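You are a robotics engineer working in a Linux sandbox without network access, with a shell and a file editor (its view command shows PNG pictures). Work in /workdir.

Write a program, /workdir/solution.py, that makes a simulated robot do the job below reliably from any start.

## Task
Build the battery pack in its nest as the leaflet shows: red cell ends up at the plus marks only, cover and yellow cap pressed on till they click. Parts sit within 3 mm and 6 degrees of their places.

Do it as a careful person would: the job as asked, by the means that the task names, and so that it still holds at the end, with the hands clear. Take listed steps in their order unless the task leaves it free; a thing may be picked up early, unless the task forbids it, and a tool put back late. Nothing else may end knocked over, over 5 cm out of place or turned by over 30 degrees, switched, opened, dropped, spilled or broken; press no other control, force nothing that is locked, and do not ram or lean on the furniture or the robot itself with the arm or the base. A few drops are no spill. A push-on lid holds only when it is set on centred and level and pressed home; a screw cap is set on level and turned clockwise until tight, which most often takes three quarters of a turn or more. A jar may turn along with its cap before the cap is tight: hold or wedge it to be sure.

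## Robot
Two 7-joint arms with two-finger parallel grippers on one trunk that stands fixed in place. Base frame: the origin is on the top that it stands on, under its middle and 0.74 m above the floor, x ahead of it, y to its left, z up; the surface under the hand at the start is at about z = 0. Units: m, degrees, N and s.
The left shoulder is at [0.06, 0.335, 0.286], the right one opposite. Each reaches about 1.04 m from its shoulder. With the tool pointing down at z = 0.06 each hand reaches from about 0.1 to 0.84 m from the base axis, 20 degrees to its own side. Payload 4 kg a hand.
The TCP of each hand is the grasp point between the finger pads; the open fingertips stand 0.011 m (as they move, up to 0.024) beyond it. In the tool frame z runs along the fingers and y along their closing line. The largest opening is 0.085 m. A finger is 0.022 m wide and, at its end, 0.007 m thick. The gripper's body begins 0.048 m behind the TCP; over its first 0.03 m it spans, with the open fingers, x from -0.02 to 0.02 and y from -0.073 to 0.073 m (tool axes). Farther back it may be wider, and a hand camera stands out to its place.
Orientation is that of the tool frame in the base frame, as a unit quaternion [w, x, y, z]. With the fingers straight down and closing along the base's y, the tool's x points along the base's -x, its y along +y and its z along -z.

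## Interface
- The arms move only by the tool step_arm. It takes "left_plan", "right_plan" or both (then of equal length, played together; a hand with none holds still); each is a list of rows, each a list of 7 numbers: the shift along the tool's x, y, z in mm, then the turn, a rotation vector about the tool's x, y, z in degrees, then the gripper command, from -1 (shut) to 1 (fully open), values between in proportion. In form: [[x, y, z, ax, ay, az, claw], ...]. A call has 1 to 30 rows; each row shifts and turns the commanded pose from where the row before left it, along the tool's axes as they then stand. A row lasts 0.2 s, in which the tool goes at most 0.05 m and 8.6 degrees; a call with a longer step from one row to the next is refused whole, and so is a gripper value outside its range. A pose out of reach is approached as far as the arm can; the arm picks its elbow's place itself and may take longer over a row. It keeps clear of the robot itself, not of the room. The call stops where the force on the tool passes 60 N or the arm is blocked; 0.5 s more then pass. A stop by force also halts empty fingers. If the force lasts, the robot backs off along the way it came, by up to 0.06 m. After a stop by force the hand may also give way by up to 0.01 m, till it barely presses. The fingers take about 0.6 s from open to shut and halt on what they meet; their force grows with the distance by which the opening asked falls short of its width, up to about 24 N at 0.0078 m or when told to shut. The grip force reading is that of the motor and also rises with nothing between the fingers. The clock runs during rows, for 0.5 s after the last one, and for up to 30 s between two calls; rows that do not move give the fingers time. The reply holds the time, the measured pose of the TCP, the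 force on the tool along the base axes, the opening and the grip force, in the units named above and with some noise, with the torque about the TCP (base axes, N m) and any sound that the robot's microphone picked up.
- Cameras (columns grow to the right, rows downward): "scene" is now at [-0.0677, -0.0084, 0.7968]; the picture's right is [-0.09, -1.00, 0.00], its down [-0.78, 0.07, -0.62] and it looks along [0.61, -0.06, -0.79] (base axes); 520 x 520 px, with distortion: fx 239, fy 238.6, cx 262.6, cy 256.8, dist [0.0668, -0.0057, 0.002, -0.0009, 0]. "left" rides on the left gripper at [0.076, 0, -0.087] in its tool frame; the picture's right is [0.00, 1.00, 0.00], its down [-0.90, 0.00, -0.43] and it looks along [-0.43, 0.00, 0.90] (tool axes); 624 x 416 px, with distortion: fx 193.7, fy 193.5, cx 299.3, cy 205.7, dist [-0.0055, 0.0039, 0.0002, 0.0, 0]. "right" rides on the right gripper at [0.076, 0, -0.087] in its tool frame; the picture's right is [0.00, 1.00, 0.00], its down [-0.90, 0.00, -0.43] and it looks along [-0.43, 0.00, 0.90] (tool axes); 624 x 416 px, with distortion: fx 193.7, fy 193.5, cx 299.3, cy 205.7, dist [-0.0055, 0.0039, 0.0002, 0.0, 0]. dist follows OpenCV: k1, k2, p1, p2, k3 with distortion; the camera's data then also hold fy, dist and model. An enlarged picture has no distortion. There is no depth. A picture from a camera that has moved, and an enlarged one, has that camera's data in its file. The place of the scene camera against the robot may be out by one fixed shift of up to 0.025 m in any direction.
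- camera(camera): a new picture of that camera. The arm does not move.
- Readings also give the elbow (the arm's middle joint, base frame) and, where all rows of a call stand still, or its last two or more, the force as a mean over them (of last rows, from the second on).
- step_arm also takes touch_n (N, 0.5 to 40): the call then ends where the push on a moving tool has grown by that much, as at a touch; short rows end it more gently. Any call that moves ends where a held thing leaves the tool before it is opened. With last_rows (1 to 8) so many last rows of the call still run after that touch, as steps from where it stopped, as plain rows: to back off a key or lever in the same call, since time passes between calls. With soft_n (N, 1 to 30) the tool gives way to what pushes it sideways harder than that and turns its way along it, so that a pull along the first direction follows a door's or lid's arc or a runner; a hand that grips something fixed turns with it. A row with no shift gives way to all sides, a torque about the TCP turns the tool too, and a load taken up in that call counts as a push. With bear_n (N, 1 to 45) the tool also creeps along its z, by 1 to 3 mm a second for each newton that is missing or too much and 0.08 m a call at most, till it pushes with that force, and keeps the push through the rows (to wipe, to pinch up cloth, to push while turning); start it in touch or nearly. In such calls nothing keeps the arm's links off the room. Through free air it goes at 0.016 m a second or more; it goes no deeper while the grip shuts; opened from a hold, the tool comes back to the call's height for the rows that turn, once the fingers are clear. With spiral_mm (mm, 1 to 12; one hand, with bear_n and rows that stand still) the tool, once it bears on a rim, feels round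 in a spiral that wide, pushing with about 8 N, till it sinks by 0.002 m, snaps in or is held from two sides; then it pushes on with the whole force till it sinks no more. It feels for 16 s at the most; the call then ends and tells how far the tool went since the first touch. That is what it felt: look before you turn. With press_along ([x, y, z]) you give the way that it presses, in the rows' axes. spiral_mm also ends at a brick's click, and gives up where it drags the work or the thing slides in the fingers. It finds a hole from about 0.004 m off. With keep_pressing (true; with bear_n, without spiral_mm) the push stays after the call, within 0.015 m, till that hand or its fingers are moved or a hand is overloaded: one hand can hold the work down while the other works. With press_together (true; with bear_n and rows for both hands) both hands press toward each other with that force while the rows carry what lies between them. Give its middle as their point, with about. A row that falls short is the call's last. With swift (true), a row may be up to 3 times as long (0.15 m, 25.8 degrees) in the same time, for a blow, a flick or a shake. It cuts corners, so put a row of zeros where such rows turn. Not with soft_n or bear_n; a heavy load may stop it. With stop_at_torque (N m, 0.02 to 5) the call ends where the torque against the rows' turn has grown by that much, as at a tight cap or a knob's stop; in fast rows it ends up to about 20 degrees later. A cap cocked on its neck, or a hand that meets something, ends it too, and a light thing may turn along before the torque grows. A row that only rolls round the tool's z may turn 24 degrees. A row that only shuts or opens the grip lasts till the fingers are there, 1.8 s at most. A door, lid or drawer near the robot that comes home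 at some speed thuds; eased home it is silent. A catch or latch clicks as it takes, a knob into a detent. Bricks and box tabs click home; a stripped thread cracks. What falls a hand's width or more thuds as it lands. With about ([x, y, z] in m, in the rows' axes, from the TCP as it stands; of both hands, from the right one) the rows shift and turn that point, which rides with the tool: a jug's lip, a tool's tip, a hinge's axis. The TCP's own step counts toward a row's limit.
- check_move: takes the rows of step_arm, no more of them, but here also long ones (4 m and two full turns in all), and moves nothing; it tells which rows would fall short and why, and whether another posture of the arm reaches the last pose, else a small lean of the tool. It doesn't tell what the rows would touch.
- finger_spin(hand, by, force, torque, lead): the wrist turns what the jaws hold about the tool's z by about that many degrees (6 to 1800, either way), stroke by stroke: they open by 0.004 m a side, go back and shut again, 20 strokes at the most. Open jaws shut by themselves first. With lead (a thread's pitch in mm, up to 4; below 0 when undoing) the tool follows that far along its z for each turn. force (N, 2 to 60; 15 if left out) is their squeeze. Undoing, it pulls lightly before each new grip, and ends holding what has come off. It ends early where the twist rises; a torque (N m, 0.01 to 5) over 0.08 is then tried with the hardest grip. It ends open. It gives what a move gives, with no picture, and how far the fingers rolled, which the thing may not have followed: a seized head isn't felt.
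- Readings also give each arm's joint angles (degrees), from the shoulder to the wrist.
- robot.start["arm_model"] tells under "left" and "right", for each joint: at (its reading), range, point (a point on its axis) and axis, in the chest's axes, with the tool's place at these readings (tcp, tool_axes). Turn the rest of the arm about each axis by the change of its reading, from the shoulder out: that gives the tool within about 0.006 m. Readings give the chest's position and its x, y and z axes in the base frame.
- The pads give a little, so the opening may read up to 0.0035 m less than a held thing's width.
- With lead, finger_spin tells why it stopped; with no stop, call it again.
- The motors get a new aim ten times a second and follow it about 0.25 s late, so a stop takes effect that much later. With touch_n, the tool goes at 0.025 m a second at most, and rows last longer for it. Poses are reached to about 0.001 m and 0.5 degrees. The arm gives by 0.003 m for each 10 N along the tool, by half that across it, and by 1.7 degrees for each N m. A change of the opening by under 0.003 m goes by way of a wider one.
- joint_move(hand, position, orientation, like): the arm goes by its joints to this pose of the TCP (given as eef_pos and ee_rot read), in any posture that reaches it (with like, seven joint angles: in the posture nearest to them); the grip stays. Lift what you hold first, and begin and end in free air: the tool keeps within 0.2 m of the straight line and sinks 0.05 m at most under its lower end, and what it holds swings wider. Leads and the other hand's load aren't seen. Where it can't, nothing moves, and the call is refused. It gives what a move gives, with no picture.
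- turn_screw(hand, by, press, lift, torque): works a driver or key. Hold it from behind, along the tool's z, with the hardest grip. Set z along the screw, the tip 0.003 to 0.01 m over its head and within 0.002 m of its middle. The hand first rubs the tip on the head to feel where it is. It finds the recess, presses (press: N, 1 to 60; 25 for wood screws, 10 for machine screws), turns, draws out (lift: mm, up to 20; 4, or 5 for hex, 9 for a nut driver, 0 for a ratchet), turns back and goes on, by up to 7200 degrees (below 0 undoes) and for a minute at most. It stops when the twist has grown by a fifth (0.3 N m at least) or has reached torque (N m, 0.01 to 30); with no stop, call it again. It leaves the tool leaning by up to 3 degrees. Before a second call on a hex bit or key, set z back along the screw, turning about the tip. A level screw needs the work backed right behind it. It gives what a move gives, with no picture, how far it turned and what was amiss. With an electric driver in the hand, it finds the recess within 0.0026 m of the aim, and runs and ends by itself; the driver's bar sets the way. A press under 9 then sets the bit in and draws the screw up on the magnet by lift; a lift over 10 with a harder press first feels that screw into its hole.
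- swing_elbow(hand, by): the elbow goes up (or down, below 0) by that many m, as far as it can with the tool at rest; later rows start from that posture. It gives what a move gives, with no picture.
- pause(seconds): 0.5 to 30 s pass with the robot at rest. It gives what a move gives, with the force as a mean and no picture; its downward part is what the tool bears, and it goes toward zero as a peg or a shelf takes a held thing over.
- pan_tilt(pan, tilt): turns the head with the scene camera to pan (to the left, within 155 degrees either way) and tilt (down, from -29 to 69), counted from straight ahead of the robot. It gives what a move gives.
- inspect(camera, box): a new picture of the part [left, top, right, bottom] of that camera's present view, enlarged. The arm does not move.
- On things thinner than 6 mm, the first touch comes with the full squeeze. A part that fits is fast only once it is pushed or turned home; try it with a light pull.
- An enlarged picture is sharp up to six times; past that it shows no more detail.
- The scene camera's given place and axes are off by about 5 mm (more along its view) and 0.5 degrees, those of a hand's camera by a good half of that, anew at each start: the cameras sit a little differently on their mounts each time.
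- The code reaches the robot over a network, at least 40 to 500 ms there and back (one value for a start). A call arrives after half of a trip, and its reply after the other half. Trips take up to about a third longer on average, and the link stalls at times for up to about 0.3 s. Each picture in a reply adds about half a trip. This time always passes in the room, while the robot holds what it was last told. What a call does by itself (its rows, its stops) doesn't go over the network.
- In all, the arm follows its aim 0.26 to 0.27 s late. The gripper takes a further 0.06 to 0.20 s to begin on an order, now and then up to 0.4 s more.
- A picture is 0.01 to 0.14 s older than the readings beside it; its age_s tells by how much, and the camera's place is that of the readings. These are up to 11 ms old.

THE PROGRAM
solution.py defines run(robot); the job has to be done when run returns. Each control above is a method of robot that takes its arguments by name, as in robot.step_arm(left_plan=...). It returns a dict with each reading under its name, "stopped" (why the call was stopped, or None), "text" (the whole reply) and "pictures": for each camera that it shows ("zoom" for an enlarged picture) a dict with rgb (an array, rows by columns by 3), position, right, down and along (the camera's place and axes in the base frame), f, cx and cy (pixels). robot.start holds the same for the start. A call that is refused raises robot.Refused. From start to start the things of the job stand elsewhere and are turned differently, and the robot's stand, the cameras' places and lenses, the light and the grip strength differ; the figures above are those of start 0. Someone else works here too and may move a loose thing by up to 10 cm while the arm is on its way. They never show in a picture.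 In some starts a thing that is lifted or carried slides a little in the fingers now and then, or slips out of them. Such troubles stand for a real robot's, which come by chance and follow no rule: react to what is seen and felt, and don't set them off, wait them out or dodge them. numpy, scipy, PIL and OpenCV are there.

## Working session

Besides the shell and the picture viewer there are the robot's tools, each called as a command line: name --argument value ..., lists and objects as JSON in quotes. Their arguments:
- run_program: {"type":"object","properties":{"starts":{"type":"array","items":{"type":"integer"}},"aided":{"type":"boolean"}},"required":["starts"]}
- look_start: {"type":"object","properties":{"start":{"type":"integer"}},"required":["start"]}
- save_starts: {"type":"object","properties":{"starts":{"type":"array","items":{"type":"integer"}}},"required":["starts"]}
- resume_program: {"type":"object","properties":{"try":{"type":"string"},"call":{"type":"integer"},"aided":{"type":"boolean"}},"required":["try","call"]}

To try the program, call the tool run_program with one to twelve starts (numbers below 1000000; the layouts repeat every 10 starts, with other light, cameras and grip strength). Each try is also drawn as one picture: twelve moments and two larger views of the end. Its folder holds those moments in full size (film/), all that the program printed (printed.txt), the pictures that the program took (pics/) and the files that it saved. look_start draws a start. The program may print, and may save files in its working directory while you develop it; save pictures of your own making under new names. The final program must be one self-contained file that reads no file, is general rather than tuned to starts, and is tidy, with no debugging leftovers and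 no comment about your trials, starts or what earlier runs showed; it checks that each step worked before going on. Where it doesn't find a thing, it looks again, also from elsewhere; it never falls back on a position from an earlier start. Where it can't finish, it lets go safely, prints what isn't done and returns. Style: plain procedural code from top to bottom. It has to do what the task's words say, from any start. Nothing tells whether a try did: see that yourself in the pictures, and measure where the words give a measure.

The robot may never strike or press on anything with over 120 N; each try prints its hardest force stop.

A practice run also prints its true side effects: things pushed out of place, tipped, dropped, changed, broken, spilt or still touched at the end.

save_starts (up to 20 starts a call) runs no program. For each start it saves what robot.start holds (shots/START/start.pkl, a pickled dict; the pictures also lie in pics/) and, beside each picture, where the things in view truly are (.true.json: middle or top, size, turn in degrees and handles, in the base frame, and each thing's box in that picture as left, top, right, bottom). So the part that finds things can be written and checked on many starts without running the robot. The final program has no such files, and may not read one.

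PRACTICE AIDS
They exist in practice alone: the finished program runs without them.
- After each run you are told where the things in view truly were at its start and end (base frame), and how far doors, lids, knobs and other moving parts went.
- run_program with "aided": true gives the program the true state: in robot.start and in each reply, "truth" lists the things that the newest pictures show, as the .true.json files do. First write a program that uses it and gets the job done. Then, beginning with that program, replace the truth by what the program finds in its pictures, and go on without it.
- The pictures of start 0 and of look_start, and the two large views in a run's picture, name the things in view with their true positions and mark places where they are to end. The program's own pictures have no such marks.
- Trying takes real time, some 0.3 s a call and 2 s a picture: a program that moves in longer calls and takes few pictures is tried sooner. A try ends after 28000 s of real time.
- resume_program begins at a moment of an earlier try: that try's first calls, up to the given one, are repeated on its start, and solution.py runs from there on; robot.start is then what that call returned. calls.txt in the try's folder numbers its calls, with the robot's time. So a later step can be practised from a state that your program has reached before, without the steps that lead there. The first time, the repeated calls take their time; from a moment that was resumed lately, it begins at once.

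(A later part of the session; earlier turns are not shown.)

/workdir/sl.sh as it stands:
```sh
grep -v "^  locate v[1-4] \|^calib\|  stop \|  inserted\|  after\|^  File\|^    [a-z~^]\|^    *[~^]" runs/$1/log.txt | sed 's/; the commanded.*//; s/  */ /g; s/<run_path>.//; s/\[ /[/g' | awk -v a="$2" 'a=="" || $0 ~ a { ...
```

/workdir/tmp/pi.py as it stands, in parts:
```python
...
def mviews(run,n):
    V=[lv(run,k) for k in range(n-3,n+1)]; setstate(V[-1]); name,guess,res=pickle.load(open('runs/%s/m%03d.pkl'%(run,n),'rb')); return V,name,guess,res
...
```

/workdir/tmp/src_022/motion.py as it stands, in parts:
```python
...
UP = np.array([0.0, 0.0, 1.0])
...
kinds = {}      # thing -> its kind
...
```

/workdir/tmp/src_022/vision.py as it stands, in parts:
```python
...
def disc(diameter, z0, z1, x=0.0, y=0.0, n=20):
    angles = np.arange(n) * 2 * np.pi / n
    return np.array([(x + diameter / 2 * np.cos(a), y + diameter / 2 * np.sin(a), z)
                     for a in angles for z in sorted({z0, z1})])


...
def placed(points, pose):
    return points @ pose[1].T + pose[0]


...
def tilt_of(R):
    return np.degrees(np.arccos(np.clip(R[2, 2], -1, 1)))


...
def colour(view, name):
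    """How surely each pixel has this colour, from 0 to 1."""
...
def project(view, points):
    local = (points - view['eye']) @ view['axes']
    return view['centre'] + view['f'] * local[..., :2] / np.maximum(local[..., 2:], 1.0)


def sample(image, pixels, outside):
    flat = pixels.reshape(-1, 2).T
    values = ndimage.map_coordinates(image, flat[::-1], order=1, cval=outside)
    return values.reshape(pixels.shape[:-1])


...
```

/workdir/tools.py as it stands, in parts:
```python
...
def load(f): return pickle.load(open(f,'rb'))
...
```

```bash
cd /workdir && sed -n 371,703p src/main.py; cat src/dev.py src/inject.py
```

```text
        tips = below_tcp(R, plan['open'])
        low = surround(kind, pose)[:, 2].max() + 22 + tips
        hover = np.r_[p[:2], low]
        if not close and gap(gripper(plan['open']), (hover, R), walls_around(name, -100)) < 25:
            hover[2] = max(low, sky() + tips)
        make_room(robot, hand, p[1])
        travel(robot, hand, hover, R, hover[2] if close else sky() + tips + 10, plan['open'])
        view = look(robot, hand, surround(kind, pose, 14))
        if tilt_of(pose[1]) < 1:
            found, sure = locate(view, kind, pose[0][2], pose[0], 28, others_like(name))
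        else:
            about = pivot(kind, pose)
            found, sure = fit([view], kind, sweep([view], kind, pose, (7, 7, 0, 0, 0, 7), about), (3, 3, 0.5, 1, 1, 3), about)
        if sure < 0.25 or (not measured and (failed or sure < 0.5)):
            find_again(robot, name, [found] * int(sure > 0.25))
            close, measured = False, True
            continue
        where[name] = found = min(alike(kind, found, pose), key=lambda other: angle_between(other[1], pose[1]))
        shift, spin = np.linalg.norm(found[0] - pose[0]), angle_between(found[1], pose[1])
        if shift < 6 and spin < 6 and hover[2] < low + 18:
            plan.update(pose=found, tool=joined(found, plan['grip']))
            return
        close = shift < 6 and spin < 6
    raise Trouble('the %s does not stay in view' % name)


def grasp(robot, name, plan):
    """Close the fingers on the thing and note in the plan how it sits in them."""
    hand, kind, (p, R) = plan['hand'], kinds[name], plan['tool']
    above = np.r_[p[:2], aim[hand][0][2] - 17]
    if not move(robot, hand, [(above, R)], touch_n=6):
        move(robot, hand, [(p, R)], step=4, touch_n=4)
    if np.linalg.norm(tcp(hand)[0] - p) > 7:
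        raise Trouble('the fingers met something beside the %s' % name)
    seen, meant = joined(inverse(tcp(hand)), plan['pose']), inverse(plan['grip'])
    width = set_jaws(robot, hand, 0)
    slack = min(2.5, plan['width'] / 2) if plan['rest'] is None else 0.35 * plan['width']
    if not plan['width'] - slack < width < plan['width'] + 2:
        raise Trouble('the fingers did not close on the %s' % name)
    plan.update(held=(np.array([seen[0][0], meant[0][1], seen[0][2]]), meant[1]), holds=width, learnt=None)
    if not kind.endswith('cell'):
        pose = joined(tcp(hand), plan['held'])
        plan['learnt'] = learn(look(robot, hand, surround(kind, pose, 10)), kind, pose)


def holding(plan):
    return 'holds' in plan and abs(opening(plan['hand']) - plan['holds']) < min(2.5, plan['holds'] / 2)


def slide(view, kind, pose, width, learnt):
    """The pose of a held thing, which may have slid down between the pads and swung about them."""
    p, R = view['tool']
    ahead = np.cross(R[:, 1], -UP) / np.linalg.norm(np.cross(R[:, 1], -UP))
    pads = joined(inverse(pose), (p + (tip_length(width) - 7) * R[:, 2], np.c_[ahead, R[:, 1], np.cross(ahead, R[:, 1])]))
    freedom = np.array([0.02, 0.3, 3, 0.3, 0.03 * max(MODELS[kind]['size']), 0.3])
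    found, share = fit([view], kind, pose, freedom, pads, learnt)
    for limits, gain in (((0, 0, 16, 0, 8, 0), 0.05), ((12, 0, 25, 0, 60, 0), 0.15)):
        if share + gain < 0.85:
            freedom[0] = max(freedom[0], limits[0] / 4)
            other, better = fit([view], kind, sweep([view], kind, pose, limits, pads, learnt), freedom, pads, learnt)
            if better > share + gain:
                found, share = other, better
    return found, share


def check_hold(robot, name, plan):
    """See how the thing sits in the fingers now, and correct the plan if it has slid. Returns whether it has."""
    if not holding(plan):
        raise Trouble('the %s has left the fingers' % name)
    kind, tool = kinds[name], tcp(plan['hand'])
    pose = joined(tool, plan['held'])
    found, share = slide(look(robot, plan['hand'], surround(kind, pose, 10)), kind, pose, plan['holds'], plan['learnt'])
    plan['last'] = joined(inverse(tool), found), share, plan['held']
    if share < 0.3:
        raise Trouble('the %s hangs askew in the fingers' % name)
    slid = apart(kind, found, pose) > 1.3
    if slid:
        plan['held'] = joined(inverse(tool), found)
    return slid


def carry(robot, name, plan, end, more=0):
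    """Lift the held thing and take it over the end pose, no higher than it takes to clear all even if it slides."""
    hand, (p, R) = plan['hand'], joined(end, inverse(plan['held']))
    make_room(robot, hand, p[1])
    if rise(robot, hand, 24) or not holding(plan):
        raise Trouble('the %s could not be lifted' % name)
    load = placed(bulk(kinds[name]), plan['held'])
    margin = more + np.clip(tip_length(plan['holds']) - load[:, 2].min() + 6, 18, 32)
    points, walls = np.vstack([gripper(plan['holds']), load]), walls_around(name, 8)
    way = [(at * [1, 1, 0], at_R) for at, at_R in [aim[hand]] + course(hand, aim[hand], (np.r_[p[:2], aim[hand][0][2]], R))]
    for tool in way:
        while gap(points, tool, walls) < margin:
            tool[0][2] += 3
    heights = ndimage.maximum_filter1d([at[2] for at, _ in way], 3)
    stopped = move(robot, hand, [(np.r_[at[:2], z], at_R) for (at, at_R), z in zip(way, heights)])
    if stopped or np.hypot(*(tcp(hand)[0] - p)[:2]) > 6:
        raise Trouble(stopped or 'the %s hand fell short of its goal' % hand)


# ---------------------------------------------------------------- setting in

NUDGES = [(0, 0), (0, 0), (1, 0), (-1, 0), (0, 1), (0, -1), (1, 1), (-1, -1), (1, -1), (-1, 1), (2, 0), (-2, 0), (0, 2), (0, -2)]


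def insert(robot, name, plan, end, rim, push, fingers_above=0):
    """Carry the held thing over the end pose and lower it till it is there, or as low as the fingers may go.
    rim is the height at which its foot can first meet something."""
    hand, nudges = plan['hand'], list(NUDGES)

    def tool_at(height, nudge=(0, 0)):
        return joined((np.r_[end[0][:2] + nudge, height], end[1]), inverse(plan['held']))

    def foot():
        return joined(tcp(hand), plan['held'])[0][2]

    carry(robot, name, plan, end)
    for _ in range(len(NUDGES) + 4):
        if check_hold(robot, name, plan):
            nudges = list(NUDGES)
        if not nudges:
            break
        nudge = 1.1 * np.array(nudges.pop(0))
        p, R = tool_at(rim + 1.5, nudge)
        way = [(np.r_[p[:2], max(aim[hand][0][2], p[2] + 3)], R), (p, R)]
        if not (move(robot, hand, way, step=4, touch_n=push) or settle(robot, hand, p, R)):
            bias = (aim[hand][0] - p) * [0.5, 0.5, 0]
            lowest = fingers_above + below_tcp(R, plan['holds']) - tool_at(0)[0][2]
            p, R = tool_at(max(lowest, end[0][2] - 2.5), nudge)
            move(robot, hand, [(p + bias, R)], step=3, touch_n=push)
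            if holding(plan) and foot() < max(lowest, end[0][2]) + 1.6:
                return
        if not holding(plan):
            raise Trouble('the %s has left the fingers' % name)
        rise(robot, hand, max(rim + 10 - foot(), 5))
    raise Trouble('the %s does not go in' % name)


def clicked():
    heard = [word for word in ' '.join(sounds).replace(',', ' ').split() if word in ('snap', 'pop')]
    return heard[-1:] == ['snap']


def press(robot, hand, limit):
    """Push on in small steps until something clicks, or with this force at the most."""
    p, R = aim[hand]
    for depth in np.arange(1.2, 18, 1.2):
        if clicked() or force(hand)[2] > limit or move(robot, hand, [(p - depth * UP, R)], rest=3):
            break
    move(robot, hand, [(tcp(hand)[0], R)])


def let_go(robot, plan, height):
    """Open the fingers a little and take them straight up."""
    hand = plan['hand']
    plan.pop('holds', None)
    if jaws[hand] == 0:
        set_jaws(robot, hand, min(max(plan['width'], opening(hand)) + 6, 85))
    rise(robot, hand, height + below_tcp(aim[hand][1], opening(hand)) - aim[hand][0][2])


def press_home(robot, hand, spot):
    """Press on this spot with the tips of the shut fingers till it clicks."""
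    R = upright(heading(hand, aim[hand])[0])
    travel(robot, hand, spot + (tip_length(0) + 18) * UP, R, 0, 0)
    move(robot, hand, [(spot + (tip_length(0) - 2) * UP, R)], step=2, touch_n=3)
    press(robot, hand, 27)
    rise(robot, hand, 30)
    set_jaws(robot, hand, 60)


def is_at(kind, pose, goal):
    """Whether the pose lies well within what the task allows."""
    spin = wrap(yaw_of(pose[1]) - yaw_of(goal[1]), MODELS[kind]['period']) if MODELS[kind]['period'] else 0
    return np.linalg.norm(pose[0] - goal[0]) < 2.6 and abs(spin) < 4 and tilt_of(pose[1]) < 4


def check_place(robot, hand, name, goal):
    """See that the thing sits at its goal. If it does not, note where it is."""
    kind = kinds[name]
    pose, share = fit([look(robot, hand, surround(kind, goal, 10))], kind, goal, (3, 3, 0, 0, 0, 3))
    pack['after'] = pose, share
    if share < GOOD_FIT.get(kind, 0.6) or not is_at(kind, pose, goal):
        pose, share = measure(robot, name, goal)
        if share < 0.6 * GOOD_FIT.get(kind, 0.6) or not is_at(kind, pose, goal):
            where[name] = pose
            raise Trouble('the %s does not sit right' % name)


def set_down(robot, name, plan, end, push):
    """Lower the held thing from above this pose till it bears on the table, and let go."""
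    hand, (p, R) = plan['hand'], joined(end, inverse(plan['held']))
    lowest = max(p[2] - 25, below_tcp(R, plan['holds']) + 1)
    move(robot, hand, [(np.r_[p[:2], z], R) for z in (aim[hand][0][2], lowest)], step=3, touch_n=push)
    where[name] = end


def put_aside(robot, name, plan):
    """Set the thing down on the bare table if it is still held, the way up that it was."""
    up = AXES[(AXES @ joined(tcp(plan['hand']), plan['held'])[1][2]).argmax()]
    end, _ = spare_place(name, plan, RESTS[(RESTS[:, 2] @ up).argmax()])
    carry(robot, name, plan, end, max(MODELS[kinds[name]]['size']) / 2)
    set_down(robot, name, plan, end, 8)


def recover(robot, name, plan):
    """Free the hand after a step that did not work, and take it up."""
    try:
        if holding(plan):
            put_aside(robot, name, plan)
    except (Trouble, robot.Refused):
        if holding(plan):
            set_down(robot, name, plan, joined(tcp(plan['hand']), plan['held']), 4)
    let_go(robot, plan, sky() + 10)


def fit_in(robot, name, x, y, seat, rim, push, fingers_above=0):
    """Take the thing and set it in the pack with its foot at (x, y, seat) in the nest's axes."""
    kind, failed = kinds[name], []
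    goal = joined(pack['nest'], level(x, y, seat, 0))
    top = seat + MODELS[kind]['size'][2]
    for _ in range(10):
        plan = {}
        try:
            approach(robot, name, goal, failed, plan)
            grasp(robot, name, plan)
            if plan['rest'] is not None:
                carry(robot, name, plan, plan['end'])
                check_hold(robot, name, plan)
                set_down(robot, name, plan, plan['end'], 3)
                let_go(robot, plan, sky() + 10)
                continue
            del sounds[:]
            insert(robot, name, plan, plan['end'], rim, push, fingers_above)
            where[name] = goal
            if kind in PRESS_AT:
                press(robot, plan['hand'], 14)
            let_go(robot, plan, max(pack['top'], top) + 26)
            if kind in PRESS_AT and not clicked():
                press_home(robot, plan['hand'], placed(np.array(PRESS_AT[kind]), goal))
                if not clicked():
                    raise Trouble('the %s does not click' % name)
            check_place(robot, plan['hand'], name, plan['end'])
            built[name], pack['top'] = where.pop(name), max(pack['top'], top)
            return
        except (Trouble, robot.Refused) as trouble:
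            print('%s: %s' % (name, trouble))
            failed.append(plan)
            recover(robot, name, plan)
    raise Trouble('the %s could not be set in' % name)


# ---------------------------------------------------------------- the job

def nearest(kind):
    names = [name for name in where if kinds[name] == kind]
    if not names:
        raise Trouble('no %s is left' % kind)
    return min(names, key=lambda name: np.linalg.norm(where[name][0] - pack['nest'][0]))


def pick_out(robot, views, name, floor):
    """The pose of a thing that stands on this floor, from wide pictures; more are taken if these do not show it."""
    for again in (False, True):
        if again:
            views += survey(robot, True)
        pose, sure = max((locate(view, kinds[name], floor, np.array([420, view['eye'][1]]), 300, others_like(name))
                          for view in views), key=lambda find: find[1])
        if sure > 0.2 - 0.1 * again:
            return pose
    raise Trouble('the %s is not to be found' % name)


def take_stock(robot):
    """Find the nest and all parts."""
    views = survey(robot)
    kinds['nest'] = 'nest'
    pack['nest'] = pick_out(robot, views, 'nest', 0)
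    pack['nest'] = calibrate(robot, pack['nest'])
    views = [mounted(view, mount[view['hand']]) for view in views]
    map_table(views)
    for name in ('rack', 'cover', 'shell', 'frame', 'cap', 'board', 'wide plate', 'other wide plate', 'narrow plate', 'button'):
        kinds[name] = name.replace('other ', '')
        where[name] = pick_out(robot, views, name, TRAY_FLOOR if name.endswith(('plate', 'button')) else 0)
    row = [where[name][0] for name in ('wide plate', 'other wide plate')]
    gap_in_row = (where['button'][0] + min(row, key=lambda place: np.linalg.norm(place - where['button'][0]))) / 2
    where['spring'], kinds['spring'] = level(*gap_in_row, 0), 'spring'
    rack = where.pop('rack')
    bench['fixed'] = [placed(piece, pose) for pose, pieces in ((pack['nest'], NEST_PIECES), (rack, RACK_PIECES)) for piece in pieces]
    view = min(views, key=lambda view: abs(view['eye'][1] - rack[0][1]))
    for k, (x, y) in enumerate(RACK_HOLES):
        name, pose = 'cell %d' % (k + 1), joined(rack, level(x, y, 6, 0))
        redness = sample(colour(view, 'reddish'), project(view, placed(disc(11, 65, 65), pose)), 0).mean()
        where[name], kinds[name] = pose, 'plus cell' if redness > 0.4 else 'minus cell'


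def build(robot):
    take_stock(robot)
    fit_in(robot, 'shell', 0, 0, 8, 19, 8)
    for x in COLUMNS[::2]:
        for y in (12.5, -12.5):
            fit_in(robot, nearest('plus cell'), x, y, 11, 32.5, 6)
    for x in COLUMNS[1::2]:
        for y in (12.5, -12.5):
            fit_in(robot, nearest('minus cell'), x, y, 11, 32.5, 6, fingers_above=78)
    fit_in(robot, 'frame', 0, 0, 66, 77, 6)
    fit_in(robot, 'narrow plate', TABS[0], 0, 77.2, 82.5, 4)
    fit_in(robot, nearest('wide plate'), TABS[1], 0, 77.2, 82.5, 4)
    fit_in(robot, nearest('wide plate'), TABS[2], 0, 77.2, 82.5, 4)
    fit_in(robot, 'board', 0, 0, 81.6, 94, 4)
    fit_in(robot, 'spring', 43, 0, 83, 92, 3)
    fit_in(robot, 'button', 43, 0, 87, 96, 3)
    fit_in(robot, 'cover', 0, 0, 28.5, 106, 4)
    fit_in(robot, 'cap', -26, 0, 99, 106, 4)


def run(robot):
    note(robot.start)
    pack.update(nest=ORIGIN, top=19)
    for hand in HANDS:
        picture, (p, R) = robot.start['pictures'][hand], tcp(hand)
        axes = np.array([picture[k] for k in ('right', 'down', 'along')]).T
        lens[hand] = dict(place=(np.array(picture['position']) * 1000 - p) @ axes, axes=R.T @ axes, f=picture['f'],
                          centre=np.array([picture['cx'], picture['cy']]), size=np.array(picture['rgb'].shape[1::-1]))
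        aim[hand], mount[hand], jaws[hand] = (p, R), np.zeros(6), 85
    try:
        for hand in HANDS:
            go_home(robot, hand)
        build(robot)
    except (Trouble, robot.Refused) as trouble:
        print('Not finished:', trouble)
    for hand in HANDS:
        move(robot, hand, [(np.r_[aim[hand][0][:2], max(aim[hand][0][2], 260)], aim[hand][1])], width=85)


# ==== DEV
import pickle, time, traceback, warnings
warnings.simplefilter('ignore')
np.set_printoptions(suppress=True, precision=1, linewidth=200)
LOG = open('log.txt', 'w')
def log(*a): print(*a, file=LOG, flush=True)
def ps(p): return 'none' if p is None else '%s%s' % (p[0].round(1), Rotation.from_matrix(p[1]).as_euler('xyz', degrees=True).round(1))
D = dict(n=0, calls=0, truth=None)
def wrap_(name, after=None, before=None):
    f = globals()[name]
    def g(*a, **k):
        if before: before(*a, **k)
        r = f(*a, **k)
        if after: after(r, *a, **k)
        return r
    globals()[name] = g
def a_look(v, robot, hand, points=None):
    D['n'] += 1; v['n'] = D['n']
    d = {k: x for k, x in v.items() if k not in ('image', 'colours', 'covered', 'fingers')}; d['jpg'] = cv2.imencode('.png', D['rgb'][..., ::-1])[1]; d['gain'] = gains.get(hand); d['truth'] = D['truth']
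    d['lens'] = dict(lens); d['pack'] = dict(pack); d['bench'] = dict(bench); d['w'] = opening(hand); d['state'] = dict(where), dict(built), dict(kinds)
    pickle.dump(d, open('v%03d.pkl' % D['n'], 'wb'))
wrap_('look', a_look)
wrap_('locate', lambda r, v, kind, floor, c, rad, avoid=(): (rad < 200 or r[1] > .2) and log('  locate v%d' % v['n'], kind, ps(r[0]), '%.2f' % r[1]))
wrap_('calibrate', lambda r, *a: log('calib', ps(r), mount))
wrap_('grasp', lambda r, robot, name, p: log('  picked', p['hand'], 'psi %.0f' % heading(p['hand'], tcp(p['hand']))[0], 'grip', p['grip'][0], 'held', p['held'][0], 'w %.1f' % p['holds'], 'f', now[p['hand'] + '_finger_force'], 'lean %.0f' % (180 - tilt_of(p['grip'][1]))))
def a_hold(r, robot, name, plan):
    h, share, old = plan['last']; hand = plan['hand']
    t = ''
    if D['truth']:
        c = joined(joined(tcp(hand), h), (UP * MODELS[kinds[name]]['size'][2] / 2, np.eye(3)))[0]
        T = D['truth']['things'] if isinstance(D['truth'], dict) else D['truth']
        if T:
            q = min(T, key=lambda q: np.linalg.norm(np.array(q['centre']) * 1000 - c)); t = 'truth-est %s tilt %s' % (np.array(q['centre']) * 1000 - c, q.get('tilt'))
    log('  hold v%d' % D['n'], h[0] - old[0], Rotation.from_matrix(h[1] @ old[1].T).as_rotvec(degrees=True), '%.2f' % share, 'SLID' if r else '', t)
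wrap_('check_hold', a_hold)
wrap_('insert', lambda r, robot, name, plan, end, *a: log('  inserted', ps(joined(inverse(end), joined(tcp(plan['hand']), plan['held'])))))
wrap_('check_place', lambda r, robot, hand, name, goal: log('  after v%d' % D['n'], ps(joined(inverse(goal), pack['after'][0])), '%.2f' % pack['after'][1]))
def near_truth(kind, pose):
    T = D['truth']; T = (T['things'] if isinstance(T, dict) else T) or []
    if not T: return ''
    c = middle_of(kind, pose); q = min(T, key=lambda q: np.linalg.norm(np.array(q['centre']) * 1000 - c))
    return 'truth %s %s tilt %s yaw %s' % (q['name'], np.array(q['centre']) * 1000 - c, q.get('tilt'), q.get('yaw'))
def a_measure(r, robot, name, pose):
    log('  RETRY measure v%d' % D['n'], name, ps(pose), '->', ps(r[0]), 'tilt %.0f share %.2f' % (tilt_of(r[0][1]), r[1]), near_truth(kinds[name], r[0]))
    pickle.dump((name, pose, r), open('m%03d.pkl' % D['n'], 'wb'))
wrap_('measure', a_measure)
wrap_('hunt', lambda r, views, p, kind, c, reach: np.ndim(reach) and log('  hunt v%d' % views[-1]['n'], kind, *((ps(r[0][0]), '%.2f' % r[0][1]) if r else ())))
wrap_('set_down', lambda r, robot, name, plan, end, push: log('  RETRY set_down', ps(end), 'got', (joined(tcp(plan['hand']), plan['held'])[0] - end[0])))
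wrap_('recover', None, lambda robot, name, plan: log('  RETRY', traceback.format_exc().strip().split('\n')[-1], 'call', D['calls'], *((tcp(plan['hand'])[0].round(), np.array(now[plan['hand'] + '_joint angles']).round()) if 'short' in traceback.format_exc() else ())))
wrap_('go_home', None, lambda robot, hand: D['calls'] > 2 and log('  RETRY go_home', hand, np.array(now[hand + '_joint angles']).round()))
wrap_('press_home', None, lambda *a: log('  RETRY press_home'))
wrap_('fit_in', None, lambda robot, name, *a, **k: log(name, 'call', D['calls'], 't', now['clock']))
run0 = run
def run(robot):
    t0 = time.time()
    def hook(name):
        f = getattr(robot, name)
        def g(**k):
            D['calls'] += 1
            if name == 'step_arm' and D.get('tamper'): D['tamper'](k)
            r = f(**k)
            if name == 'inspect': D['rgb'] = r['pictures']['zoom']['rgb']; D['truth'] = r.get('truth')
            extra = [l for l in r['text'].split('\n') if not l.startswith(('left', 'right', 'clock', 'chest', 'head ', 'truth', 'stops so far', 'hardest press')) and 'as much as was asked' not in l]
            if extra and name != 'inspect': log('    >> call', D['calls'], r.get('clock'), *[l[:230] for l in extra])
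            if r.get('stopped') and name == 'step_arm':
                h = 'left' if 'left_plan' in k else 'right'; log('    stop', D['calls'], np.array(r[h + '_eef_pos']) * 1000, r[h + '_wrist_force'], 'w', r[h + '_gripper_width'])
            return r
        setattr(robot, name, g)
    for n in ('step_arm', 'inspect', 'joint_move'): hook(n)
    D['final'] = 1
    try: run0(robot)
    except Exception: log(traceback.format_exc()); print(traceback.format_exc()[-400:])
    log('END', D['calls'], now['clock'], 'real %.0f' % (time.time() - t0))

# ==== INJECT
build0, carry0 = build, carry
DROPPED = set()
def carry(robot, name, plan, end, more=0):
    rng = D['rng']
    if name not in DROPPED and not more and rng.random() < D['p'] * (0.6 if 'cell' in name else 1):
        DROPPED.add(name); f = rng.uniform(0.15, 1.0); calls = [0]
        def tamper(k):
            calls[0] += 1
            if calls[0] == 2:
                rows = k[plan['hand'] + '_plan']; i = int(f * (len(rows) - 3))
                k[plan['hand'] + '_plan'] = [r[:6] + [min(1.0, (plan['holds'] + 6) / 42.6 - 1)] if j >= i else r for j, r in enumerate(rows)]
                D['tamper'] = None; log('  INJECT drop', name, 'f %.2f' % f, 'row', i, len(rows))
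        D['tamper'] = tamper
    return carry0(robot, name, plan, end, more)
def topple(robot, name):
    rng = D['rng']; plan = {}; kind = kinds[name]
    here = where[name]
    approach(robot, name, here, [], plan); grasp(robot, name, plan); hand = plan['hand']
    end, _ = spare_place(name, plan, np.eye(3)); carry0(robot, name, plan, end)
    p, R = aim[hand]; size = MODELS[kind]['size']
    opts = [(p + UP * (max(size) / 2 + 25), R @ turn(a, s)) for a in 'xy' for s in (65, -65)]
    W = walls_around(name, 0)
    opts = [o for o in opts if strain(hand, o) < 5 and gap(gripper(plan['holds']), o, W) > 10] or [(p, R)]
    o = opts[rng.integers(len(opts))]
    move(robot, hand, [(o[0], R), o]); set_jaws(robot, hand, min(85, plan['holds'] + 30)); move(robot, hand, [(o[0] + 70 * UP, o[1]), (o[0] + 70 * UP, R)])
    where[name] = end; log('  INJECT topple', name, ps(joined(inverse((p, R)), o)))
    return here
def build(robot):
    D['rng'] = rng = np.random.default_rng(int(robot.start['pictures']['scene']['rgb'].sum()) + SALT)
    D['p'] = 0
    if rng.random() < P_BUILD:
        D['p'] = P_DROP; log('MODE build'); return build0(robot)
    log('MODE topple'); take_stock(robot); PRESS_AT.clear()
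    for name in rng.permutation(NAMES)[:N_TOPPLE]:
        name = str(name); log('TOPPLE', name)
        try:
            here = topple(robot, name)
            if 'cell' in name: here = level(*max((q for q in pack['spare'] if 450 < q[0] < 580 and abs(q[1]) < 420), key=lambda q: min(q[2], *[np.linalg.norm(q[:2] - w[0][:2]) - 40 for w in where.values()]))[:2], 0, 0)
            g = joined(inverse(pack['nest']), here); top = pack['top']
            goal0 = level
            fit_in(robot, name, g[0][0], g[0][1], here[0][2], here[0][2] + 6, 4)
            where[name] = built.pop(name); pack['top'] = top; log('TOPPLE OK', name)
        except Trouble as t: log('TOPPLE FAILED', name, t)
```

```bash
cd /workdir && cat sl2.sh; cat tmp/pi.py; cat tmp/pm.py; ls; ls tries 2>/dev/null | tail -12
```

```text
sh sl.sh $1 "$2" 2000 230 | sed 's/ stops so far: [0-9]*//' | grep -v "^ hold.* 0\.[6-9][0-9] truth\|^ hold.* 1\.00 truth\|^ locate.* 0\.[6-9][0-9]$\|^ >> call [0-9]* [0-9.]*$\|heard: snap" | sed 's/RETRY //; s/-0\. /0 /g; s/\. / /g; s/\.\]/]/g' | head -${3:-50}
exec(open("fd3.py").read())
import pickle
def setstate(v):
    for d,s in zip((where,built,kinds),v['state']): d.clear(); d.update(s)
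    if 'bench' in v: bench.update(v['bench'])
    else:
        bench.update({k:pack[k] for k in ('spare','table','leaflet')}); rack=where.pop('rack')
        s=bench['spare']; bench['spare']=s[(((s[:,0]-200)//32+(s[:,1]+700)//32)%2==0)]
        bench['fixed']=[placed(piece, pose) for pose, pieces in ((pack['nest'], NEST_PIECES), (rack, RACK_PIECES)) for piece in pieces]
def mviews(run,n):
    V=[lv(run,k) for k in range(n-3,n+1)]; setstate(V[-1]); name,guess,res=pickle.load(open('runs/%s/m%03d.pkl'%(run,n),'rb')); return V,name,guess,res
def ntruth(v,kind,pose):
    T=things(v)
    if not T: return ''
    c=middle_of(kind,pose); q=min(T,key=lambda q:np.linalg.norm(np.array(q['centre'])*1000-c)); d=np.array(q['centre'])*1000-c
    return 'truth %s tilt %s'%(d.round(1),q.get('tilt')) if np.linalg.norm(d)<25 else ''
def showplan(p):
    return '%s lean %.0f tw %.0f w %.0f strain %.0f '%(p['hand'],tilt_of(-p['tool'][1]),heading(p['hand'],p['tool'])[1],p['width'],strain(p['hand'],p['tool']))+('' if p['rest'] is None else 'top %s end %s lean %.0f strain %.0f'%(p['rest'][2].astype(int),middle_of(K,p['end']).round(),tilt_of(-joined(p['end'],p['grip'])[1]),strain(p['hand'],joined(p['end'],p['grip']))))
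exec(open('tmp/pi.py').read())
F=sorted(glob.glob('runs/%s*/m*.pkl'%sys.argv[2]))
F=[f for f in F if not ('start49' in f and 25<int(f[-7:-4])<110)]
for f in F[int(sys.argv[1])::2]:
    run,n=f.split('/')[1],int(f[-7:-4]); V,name,g,r=mviews(run,n); K=kinds[name]; t=time.time()
    p,s=pose_in(V,name,g); t1=time.time()
    print(run[-2:],n,name,middle_of(K,p).round(),'tilt %.0f (was %.0f) share %.2f'%(tilt_of(p[1]),tilt_of(r[0][1]),s),ntruth(V[-1],K,p),'%.0fs'%(t1-t))
    if tilt_of(p[1])>45:
      for step in range(4):
        where[name]=p; t1=time.time(); plan=plan_grip(name,joined(pack['nest'],level(0,0,10,0)),[]); print('     ',showplan(plan),'crowd %.0f'%crowding(plan,walls_around(name,-1)),'%.0fs'%(time.time()-t1))
        if plan['rest'] is None or plan['rest'][2,2]==1: break
        p=plan['end']
__pycache__
ba.py
base.py
fd2.py
fd3.py
fitdims.py
lg.sh
mk.sh
mki.sh
off.py
pics
runs
shots
sl.sh
sl2.sh
solution.py
src
start0
tmp
tools.py
```

```bash
cd /workdir && ls runs | tail -14; cat fd3.py; sh sl2.sh 022_start47 "call" 90
```

```text
020_start47
020_start48
020_start49
021_start0
022_start47
022_start50
022_start51
022_start52
022_start53
022_start54
022_start55
022_start56
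022_start58
022_start59
exec(open('off.py').read())
import os
RUNS=[r for r in sorted(os.listdir('runs')) if r[:3]>='018']
def data(kind,which=('hover','ref','hold'),limit=8):
    out=[]
    for run in RUNS:
        hs=[h for h in holds(run) if h['kind']==kind][:1]
        for h in hs:
            a,held=nominal(run,h)
            if 'hover' in which: out.append((lv(run,h['ref']-1),h['pose']))
            if 'ref' in which: out.append((a,joined(a['tool'],held)))
            if 'hold' in which and h['views']:
                b=lv(run,h['views'][0]); out.append((b,joined(b['tool'],held)))
    return out
def dims(kind,f,par,D,spans=(1.5,1,.7),lim=(4,4,0,0,0,3)):
    keys=list(par); x=np.array([par[k] for k in keys],float); D=list(D)
    def setm(x): MODELS[kind]['edges']=f(**dict(zip(keys,x)))
    for span in spans:
        setm(x); base=MODELS[kind]['edges']
        D=[(v,fit([v],kind,sweep([v],kind,p,lim) if span==spans[0] else p,lim)[0]) for v,p in D]
        # per piece edges, with marks as barycentric combos
        E=[]
        for v,p in D:
            e=edges_near(v,kind,p,span); n=len(e); 
            idx=[];W=[]
            for m in e[:,:3]:
                best=None
                for i,(nm,P) in enumerate(base):
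                    if nm is None: continue
                    A=P[:,None];B=P[None]; d=B-A; L=(d*d).sum(-1)+1e-9; t=(((m-A)*d).sum(-1)/L).clip(0,1); r=np.linalg.norm(A+t[...,None]*d-m,axis=-1)
                    a,b=np.unravel_index(r.argmin(),r.shape)
                    if best is None or r[a,b]<best[0]-1e-6: best=(r[a,b],i,a,b,t[a,b])
                idx.append(best[1:])
            E.append((e,np.array(idx)))
        off=np.cumsum([0]+[len(P) for _,P in base])
        def res(z,split=False):
            P=np.vstack([P for _,P in f(**dict(zip(keys,z[:len(keys)])))]); out=[]
            for k,((v,p),(e,ix)) in enumerate(zip(D,E)):
                i=off[ix[:,0].astype(int)]; m=P[i+ix[:,1].astype(int)]*(1-ix[:,3:])+P[i+ix[:,2].astype(int)]*ix[:,3:]
                c=z[len(keys)+3*k:][:3]
                out.append(misfit(v,shifted(p,[c[0],c[1],0,0,0,c[2]]),np.c_[m,e[:,3:]])*(1 if split else e[:,7]>0))
            return out if split else np.concatenate(out+[0.1*(z[:len(keys)]-x),0.05*z[len(keys):]])
        z=least_squares(res,np.r_[x,np.zeros(3*len(D))],loss='cauchy',f_scale=0.2,max_nfev=12).x; x=z[:len(keys)]
    print(kind,dict(zip(keys,x.round(2).tolist())))
    r=np.concatenate(res(z,True)); ix=np.concatenate([i[:,0] for e,i in E]); ok=np.concatenate([e[:,7]>0 for e,i in E])
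    print('  ',[(base[int(i)][0],int((ix==i).sum()/len(D)),round(float((ok&(abs(r)<.4))[ix==i].mean()),2)) for i in np.unique(ix)])
    setm(x); return D
shell call 28 t 76.3
 picked right psi 294 grip [0 0 33] held [-1 0 34.5] w 55.8 f 35.3 lean 0
 >> call 35 93.7 stopped in row 5 (right hand): the held thing left the tool
 Trouble: the shell could not be lifted call 35
 measure v19 shell [349.1 -63.6 0 ][0 0 114.2] -> [348.9 -64.1 0 ][0 0 -65.7] tilt 0 share 0.53 truth pack shell [0.1 0.1 0 ] tilt 0 yaw 114.0
 picked right psi 294 grip [0 0 33] held [-0.5 0 33.4] w 55.5 f 35.3 lean 0
 >> call 56 144.6 stopped in row 7 (right hand): the held thing left the tool
 Trouble: stopped in row 7 (right hand): the held thing left the tool
 locate v22 shell [360.4 -50.7 0 ][0 0 114.5] 0.33
 measure v26 shell [360.4 -50.7 0 ][0 0 114.5] -> [362 -47.6 6.3][-11.2 0 114.7] tilt 11 share 0.73 truth pack shell [0.1 0.6 -0.1] tilt 13 yaw 115.0
 picked right psi 295 grip [0 0 33] held [1.1 0 33.2] w 55.5 f 35.3 lean 0
cell 1 call 84 t 207.8
 picked right psi 225 grip [0 0 74.4] held [0.5 0 74.2] w 18.1 f 35.8 lean 0
cell 7 call 100 t 237.7
 picked right psi 180 grip [0 0 74.4] held [-0.2 0 74.5] w 18.3 f 35.3 lean 0
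cell 3 call 116 t 270.0
 picked right psi 180 grip [0 0 74.4] held [0.7 0 74.9] w 18.3 f 35.5 lean 0
cell 9 call 132 t 302.5
 picked right psi 180 grip [0 0 74.4] held [0.4 0 73.3] w 18.6 f 36.4 lean 0
cell 5 call 148 t 335.9
 picked right psi 180 grip [0 0 74.4] held [-0.5 0 74.9] w 18.2 f 36.0 lean 0
cell 10 call 162 t 368.0
 picked right psi 180 grip [0 0 74.4] held [0.7 0 74.6] w 18.4 f 35.7 lean 0
cell 6 call 178 t 402.1
 picked right psi 225 grip [0 0 76.4] held [-0.1 0 76.8] w 18.3 f 35.8 lean 0
cell 2 call 194 t 432.1
 picked right psi 225 grip [0 0 76.4] held [-0.6 0 76.1] w 18.4 f 35.7 lean 0
 Trouble: the cell 2 could not be lifted call 200
 measure v57 cell 2 [462 -157.8 6 ][0 0 0] -> [461.7 -157.8 4 ][0 0 25.1] tilt 0 share 0.41 truth pack cell [0.3 -0.2 2.5] tilt 180 yaw 104.0
 hunt v58 minus cell [461.1 -244.3 11.2][3 -2.1 -157.1] 0.27
 hunt v62 minus cell [462.2 -159.1 84.8][-179.4 1.3 -107.9] 0.49
 measure v66 cell 2 [462.2 -159.1 84.8][-179.4 1.3 -107.9] -> [461.6 -158.1 4 ][0 0 59.2] tilt 0 share 0.41 truth pack cell [0.4 0.1 2.5] tilt 180 yaw 104.0
 hunt v62 minus cell [507.7 -203.7 11.6][0 -4.6 -99.5] 0.20
 go_home right [-20 42 -78 91 41 81 93]
 hunt v72 minus cell [460.9 -242.7 17 ][-2.5 -0.6 -120.7] 0.20
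 measure v76 cell 2 [460.9 -242.7 17 ][-2.5 -0.6 -120.7] -> [461.8 -158.1 87 ][180 -0.2 133.9] tilt 180 share 0.85 truth pack cell [0.2 0 -15.5] tilt 180 yaw 104.0
 Trouble: the fingers did not close on the cell 2 call 261
 go_home right [-7 47 -7 70 -33 102 -43]
 go_home right [-21 48 -43 72 -8 90 117]
 measure v82 cell 2 [465.1 -160.3 86.1][-179.3 -2.8 126.7] -> [462.4 -158.2 4 ][0 0 125] tilt 0 share 0.44 truth pack cell [-0.4 0.2 2.5] tilt 180 yaw 102.0
 hunt v83 minus cell [462.4 -239 29.4][-4.2 -3 -33.1] 0.26
 hunt v87 minus cell [463.3 -158.7 85 ][179.2 0.1 -174.4] 0.47
 measure v91 cell 2 [463.3 -158.7 85 ][179.2 0.1 -174.4] -> [462.2 -158.2 4 ][0 0 96.3] tilt 0 share 0.42 truth pack cell [-0.2 0.2 2.5] tilt 180 yaw 102.0
 hunt v87 minus cell [506.9 -199.7 75.8][-176.3 -2.5 -11.6] 0.21
 hunt v97 minus cell [462.5 -242.7 18.8][-0.5 1 -54.2] 0.18
 measure v101 cell 2 [462.5 -242.7 18.8][-0.5 1 -54.2] -> [462.8 -158.9 87.3][180 -0.8 120 ] tilt 179 share 0.94 truth pack cell [-0.5 0.5 -15.8] tilt 180 yaw 102.0
 go_home right [-35 47 -89 95 47 86 85]
 picked right psi 115 grip [-19.3 0 6 ] held [-16.9 0 12.6] w 18.2 f 35.3 lean 125
 set_down [575 25 9][-135 90 0] got [0.8 -0.8 0.3]
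 go_home left [-19 27 -56 108 29 24 -5]
 measure v108 cell 2 [568.1 31.5 8.8][24.9 89.9 160.3] -> [564.6 35.3 9.5][0 -89.9 -44.6] tilt 90 share 0.90 truth pack cell [-0.4 -0.2 -0.5] tilt 90 yaw -135.0
 picked left psi 135 grip [20.4 -0.1 59 ] held [35.7 -0.1 50.5] w 18.0 f 35.9 lean 55
 hold v112 [-1.4 0.6 2 ] [-0.1 -3 0.1] 1.00 SLID truth-est [-1.8 -0.8 0.4] tilt 2
 set_down [552 48 0][0 0 45] got [0.1 0.3 0.4]
 go_home left [7 63 -3 35 -41 113 -60]
 locate v113 minus cell [550.6 47.5 0 ][0 0 0] 0.17
 hunt v114 minus cell [430.2 4.9 6.2][-19.8 -3.9 -89.5] 0.26
 hunt v118 minus cell [550.8 48.8 3.4][2.6 -18 66.4] 0.33
 measure v122 cell 2 [550.8 48.8 3.4][2.6 -18 66.4] -> [550.6 47.8 65.6][-180 -0.1 -91.2] tilt 180 share 0.99 truth pack cell [0.4 0.2 -0.1] tilt 0 yaw -126.0
 picked left psi 95 grip [-18 0 2.8] held [15.8 0 9.8] w 18.0 f 36.0 lean 135
 set_down [575 71 9][135 90 0] got [0.5 -0.5 0.6]
 go_home left [12 60 10 36 -45 112 -56]
 go_home right [10 26 -34 101 24 24 -11]
 measure v131 cell 2 [573.9 70.1 9.8][-164 89.3 61.1] -> [528 23.7 9.5][0 -90 -134.8] tilt 90 share 0.92 truth pack cell [0.1 0.2 -0.5] tilt 90 yaw -45.0
 go_home left [11 59 6 36 -42 111 -58]
 picked left psi 45 grip [17.9 0.3 65 ] held [22.7 0.3 64.3] w 18.1 f 36.0 lean 35
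 set_down [552 48 0][0 0 45] got [0.2 0.1 -0.2]
 locate v135 minus cell [552 48 0][0 0 0] 0.16
 hunt v136 minus cell [457.9 12 79.4][-162.5 12.5 65.4] 0.24
 hunt v140 minus cell [551.8 49.7 3.1][-15.5 8.1 -168.7] 0.31
 measure v144 cell 2 [551.8 49.7 3.1][-15.5 8.1 -168.7] -> [552 48.3 65.5][180 0 -62.9] tilt 180 share 0.99 truth pack cell [0 -0.3 0 ] tilt 0 yaw -169.0
 picked left psi 116 grip [-18 0 2.8] held [15.3 0 10.2] w 18.2 f 35.8 lean 135
 set_down [575 71 9][135 90 0] got [-0.7 1 0.6]
 go_home left [12 60 13 36 -47 113 -56]
 go_home right [18 24 -22 100 8 23 3]
 measure v151 cell 2 [573.6 71 10.1][-173.2 89.3 51.7] -> [527.3 24.9 9.7][-180 -89.8 45.1] tilt 90 share 0.92 truth pack cell [0.8 0.1 -0.5] tilt 90 yaw -45.0
 go_home left [11 59 6 36 -42 112 -58]
 picked left psi 225 grip [23.6 2.2 62.3] held [-27.3 -2.2 59.7] w 17.4 f 35.8 lean 45
 INJECT drop cell 2 f 0.20 row 5 30
 Trouble: the cell 2 has left the fingers call 493
 go_home left [-30 49 -64 89 1 48 72]
 go_home left [-5 50 -20 63 -32 84 -38]
 measure v158 cell 2 [537.5 36.3 9.6][89.7 -67.5 132.3] -> [552.3 49.5 9.9][-180 -90 42.1] tilt 90 share 0.90 truth pack cell [0.6 0.7 -0.9] tilt 90 yaw -48.0
 go_home left [2 71 -47 17 2 118 -70]
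 hunt v160 minus cell [631.7 158.6 9.5][-10.3 76.9 -128 ] 0.81
 measure v164 cell 2 [631.7 158.6 9.5][-10.3 76.9 -128 ] -> [603.3 101.8 9.1][0 -89.9 -116.7] tilt 90 share 0.89 truth pack cell [0.1 0.1 -0.2] tilt 90 yaw -27.0
 picked left psi 243 grip [18 0 62.2] held [-32.4 0 56.8] w 18.0 f 35.5 lean 45
 hold v166 [3.1 0.3 -3.3] [0 0.7 0 ] 0.69 SLID truth-est [0.5 -1.8 -5.1] tilt 0
 set_down [552 92 0][0 0 90] got [0.9 0.9 5.8]
 go_home left [-33 48 -62 88 -2 52 77]
```

```bash
cd /workdir && cat off.py | head -60; cat > tmp/ends.py <<'E'
exec(open('tmp/pi.py').read())
F=sorted(glob.glob('runs/02*/m*.pkl'))
rows=[]
for f in F:
    name,g,r=pickle.load(open(f,'rb'))
    if 'cell' not in name or r[1]<0.6 or not 45<tilt_of(r[0][1])<135: continue
    run,n=f.split('/')[1],int(f[-7:-4])
    V,name,g,r=mviews(run,n); p=r[0]
    out=[];ims=[]
    for z,s in ((65,1),(0,-1)):
        c=placed(UP*z,p)
        fac=np.array([s*(v['eye']-c)@p[1][:,2]/np.linalg.norm(v['eye']-c) for v in V])
        k=fac.argmax(); v=V[k]
        pix=project(v,placed(disc(11,z,z),p))
        rgb=np.array([sample(v['image'][...,i],pix,np.nan) for i in range(3)])
        out.append('f%.2f rgb %s red %.2f'%(fac[k],np.nanmean(rgb,axis=1).round(2),sample(colour(v,'reddish'),pix,0).mean()))
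        u=project(v,c).astype(int); im=np.pad((v['image'].clip(0,1)*255).astype(np.uint8),((80,80),(80,80),(0,0)))[u[1]+20:u[1]+140,u[0]+20:u[0]+140]
        ims.append(im if im.shape==(120,120,3) else np.zeros((120,120,3),np.uint8))
    print(len(rows),run[-2:],n,kinds[name][:4],'top:',out[0],'| foot:',out[1])
    rows.append(np.hstack(ims))
while len(rows)%6: rows.append(rows[0]*0)
cv2.imwrite('tmp/m.png',np.vstack([np.hstack(rows[k:k+6]) for k in range(0,len(rows),6)])[...,::-1])
E
python tmp/ends.py
```

```text
import sys,time
from tools import montage,load,glob,C0,Image
exec(open('src/motion.py').read()+open('src/vision.py').read())
np.set_printoptions(precision=2,suppress=True,linewidth=200)
CAM=np.load('tmp/cam.npy')
def mkview(f,hand=None,cal=True):
    p=load(f); hand=hand or p['hand']; t,R=p['tcp']
    if abs(t).max()<5: t=t*1000
    C=np.stack([p['right'],p['down'],p['along']],1); m=(CAM[:6] if hand=='left' else CAM[6:])*cal
    eye=t+C@C0.T@(np.array([76.4,0,-86.6])+m[:3]); C=C@Rotation.from_rotvec(m[3:],degrees=True).as_matrix()
    w=p.get('w',85)
    return mark_fingers(dict(rgb=p['rgb'],image=balanced(p['rgb'],hand),colours={},eye=eye,axes=C,f=p['f'],centre=np.array([p['cx'],p['cy']]),tool=(t,R)),w)
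def draw(view,kind,pose,im=None,edges=True):
    im=np.ascontiguousarray(view['rgb'].copy()) if im is None else im
    if pose is None: return im
    if edges:
        e=edges_near(view,kind,pose,1.0); m=misfit(view,pose,e)
        for q,c,d in zip(project(view,placed(e[:,:3],pose)),e[:,7],m):
            cv2.circle(im,tuple((q*16).astype(int)),20,(0,255,255) if c and abs(d)<0.5 else (255,0,255),-1,cv2.LINE_AA,4)
    else:
        for n,P in MODELS[kind]['edges']: cv2.polylines(im,[(cv2.convexHull(project(view,placed(P,pose)).astype(np.float32))*16).astype(np.int32)],True,(255,0,255),1,cv2.LINE_AA,4)
    return im
def ps(pose): return 'none' if pose is None else '%s %s'%(pose[0].round(1),Rotation.from_matrix(pose[1]).as_euler('xyz',degrees=True).round(1))
exec(open('src/main.py').read())
def lv(run,n):
    d=load(glob.glob('runs/%03d_*'%run)[0]+'/v%03d.pkl'%n if isinstance(run,int) else glob.glob('runs/'+run+'*')[0]+'/v%03d.pkl'%n)
    d['rgb']=cv2.imdecode(d['jpg'],1)[...,::-1].copy(); gains[d['hand']]=d['gain']; d['image']=balanced(d['rgb'],d['hand']); d['colours']={}
    lens.update(d['lens']); pack.update(d['pack']); return mark_fingers(d,d['w'])
def vm(run,ns,cols=3,scale=0.8):
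    ims=[]
    for n in ns:
        im=lv(run,n)['rgb']; cv2.putText(im,str(n),(5,25),0,0.8,(255,255,0),2); ims.append(im)
    montage(ims,'tmp/m.png',cols,scale)
import re
NAMES={'pack shell':'shell','pack cell':'cell','cell frame':'frame','narrow bus plate':'narrow plate','wide bus plate':'wide plate','protection board':'board'}
def things(v):
    T=v['truth']
    return (T['things'] if isinstance(T,dict) else T) or []
def holds(run):
    out=[]
    for l in open('runs/%s/log.txt'%run):
        m=re.match(r'  locate v(\d+) ([a-z ]+) \[(.*?)\]\[(.*?)\]',l)
        if m: last=(int(m[1]),m[2],level(*np.array(m[3].split(),float),float(m[4].split()[2])))
        m=re.match(r'  picked .* grip \[(.*?)\] held \[(.*?)\]',l)
        if m:
            ref=run<'019' or not last[1].endswith(('cell','plate'))
            out.append(dict(kind=last[1],hover=last[0],ref=last[0]+ref,pose=last[2],held=np.array(m[2].split(),float),views=[]))
        m=re.match(r'  hold v(\d+)',l)
        if m and out: out[-1]['views'].append(int(m[1]))
    return out
def nominal(run,h):
    a=lv(run,h['ref']); R=a['tool'][1].T@h['pose'][1]
    if 'cell' in h['kind']: R=turn('z',90)@DOWN
    elif h['kind']=='spring': R=DOWN
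    else:
        c=[turn('y',-l)@upright(y).T for y in (0,90,180,270) for l in (0,15,-15,30,-30)]
        R=min(c,key=lambda c:angle_between(c,R))
    return a,(h['held'],R)
0 40 24 plus top: f0.59 rgb [0.73 0.17 0.14] red 1.00 | foot: f-0.21 rgb [0.29 0.61 0.42] red 0.00
1 41 102 minu top: f0.15 rgb [0.22 0.18 0.26] red 0.53 | foot: f0.15 rgb [0.28 0.42 0.56] red 0.00
2 43 23 plus top: f0.08 rgb [0.3  0.29 0.29] red 0.32 | foot: f0.33 rgb [0.46 0.5  0.52] red 0.00
3 43 31 plus top: f0.21 rgb [0.7  0.27 0.33] red 1.00 | foot: f0.21 rgb [0.06 0.16 0.27] red 0.00
4 44 55 minu top: f0.12 rgb [0.22 0.18 0.22] red 0.56 | foot: f0.14 rgb [0.3  0.43 0.54] red 0.00
5 47 108 minu top: f0.11 rgb [0.29 0.25 0.33] red 0.50 | foot: f0.19 rgb [0.25 0.41 0.56] red 0.00
6 47 131 minu top: f0.15 rgb [0.66 0.33 0.42] red 0.95 | foot: f0.15 rgb [0.12 0.24 0.38] red 0.00
7 47 151 minu top: f0.15 rgb [0.66 0.33 0.43] red 0.93 | foot: f0.18 rgb [0.12 0.24 0.38] red 0.00
8 47 158 minu top: f0.07 rgb [0.62 0.44 0.48] red 0.72 | foot: f0.28 rgb [0.11 0.23 0.37] red 0.00
9 47 164 minu top: f0.12 rgb [0.62 0.38 0.43] red 0.83 | foot: f0.14 rgb [0.16 0.29 0.45] red 0.00
10 50 48 minu top: f0.14 rgb [0.64 0.71 0.63] red 0.00 | foot: f0.15 rgb [0.58 0.58 0.56] red 0.16
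11 50 58 minu top: f0.20 rgb [0.47 0.31 0.38] red 0.80 | foot: f0.20 rgb [0.21 0.35 0.49] red 0.00
12 50 77 minu top: f0.17 rgb [0.74 0.38 0.44] red 0.92 | foot: f0.18 rgb [0.11 0.21 0.33] red 0.00
13 50 97 minu top: f0.16 rgb [0.78 0.34 0.44] red 1.00 | foot: f0.18 rgb [0.12 0.22 0.35] red 0.00
14 50 118 minu top: f0.16 rgb [0.75 0.38 0.44] red 0.92 | foot: f0.18 rgb [0.12 0.23 0.36] red 0.00
15 51 24 plus top: f0.19 rgb [0.31 0.28 0.3 ] red 0.34 | foot: f0.19 rgb [0.28 0.41 0.53] red 0.00
16 51 31 plus top: f0.17 rgb [0.69 0.36 0.44] red 0.94 | foot: f0.19 rgb [0.12 0.24 0.38] red 0.00
17 51 93 plus top: f0.21 rgb [0.27 0.21 0.28] red 0.64 | foot: f0.18 rgb [0.26 0.41 0.55] red 0.00
18 51 100 plus top: f0.20 rgb [0.29 0.24 0.32] red 0.63 | foot: f0.20 rgb [0.26 0.4  0.54] red 0.00
19 51 108 plus top: f0.21 rgb [0.44 0.25 0.34] red 0.90 | foot: f0.20 rgb [0.2  0.33 0.48] red 0.00
20 56 85 plus top: f0.12 rgb [0.73 0.38 0.44] red 0.91 | foot: f0.18 rgb [0.15 0.21 0.28] red 0.00
21 58 30 plus top: f0.21 rgb [0.35 0.14 0.18] red 0.92 | foot: f0.18 rgb [0.21 0.33 0.47] red 0.00
22 58 39 plus top: f0.21 rgb [0.48 0.23 0.32] red 0.90 | foot: f0.20 rgb [0.19 0.31 0.44] red 0.00
23 58 85 plus top: f0.17 rgb [0.79 0.31 0.4 ] red 0.99 | foot: f0.22 rgb [0.09 0.21 0.34] red 0.00
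```

View /workdir/tmp/m.png

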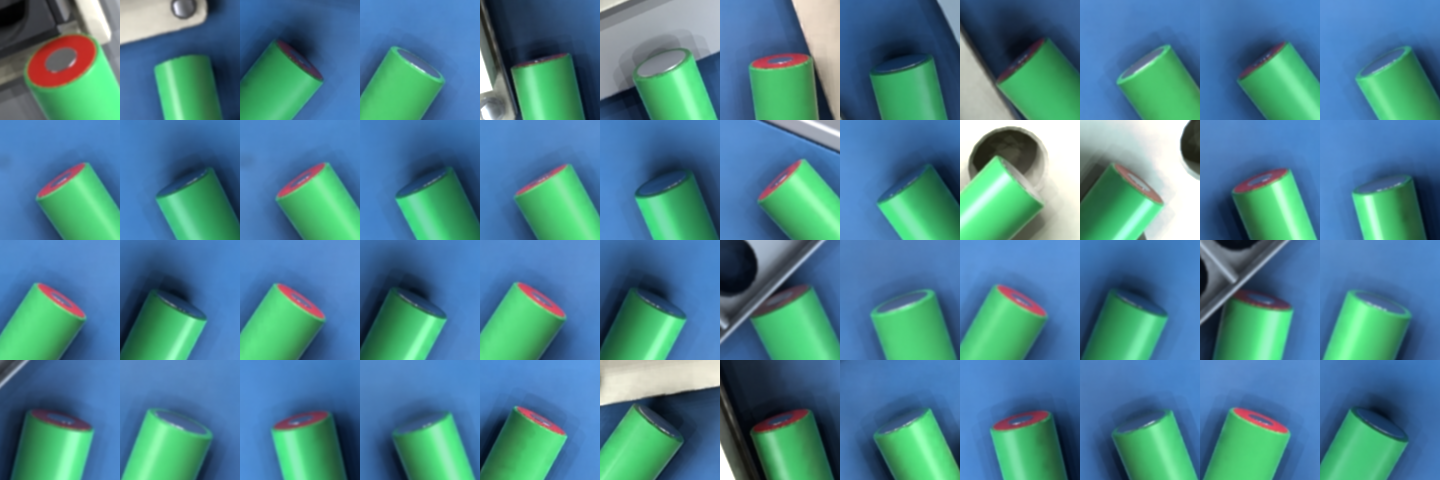

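```bash
cd /workdir && cat runs/022_start52/log.txt | cut -c1-250 | tail -12; ls runs/022_start52; cat runs/022_start52/calls.txt | cut -c1-200 | tail -12
```

```text
MODE build
  locate v1 nest [425.6 -47.7   0. ][ 0.   0.  89.7] 0.71
  locate v3 nest [425.2 -49.9   0. ][ 0.   0.  89.6] 0.66
END 16 44.1 real 70
calls.txt
film
film.png
log.txt
pics
printed.txt
solution.py
v001.pkl
v002.pkl
v003.pkl
v004.pkl
v005.pkl
5 20.3 s inspect
6 23.3 s step_arm
7 23.5 s inspect
8 26.7 s step_arm
9 26.9 s inspect
10 29.9 s step_arm
11 30.1 s inspect
12 36.5 s step_arm
13 36.7 s inspect
14 40.5 s step_arm
15 42.9 s step_arm
16 44.1 s step_arm
```

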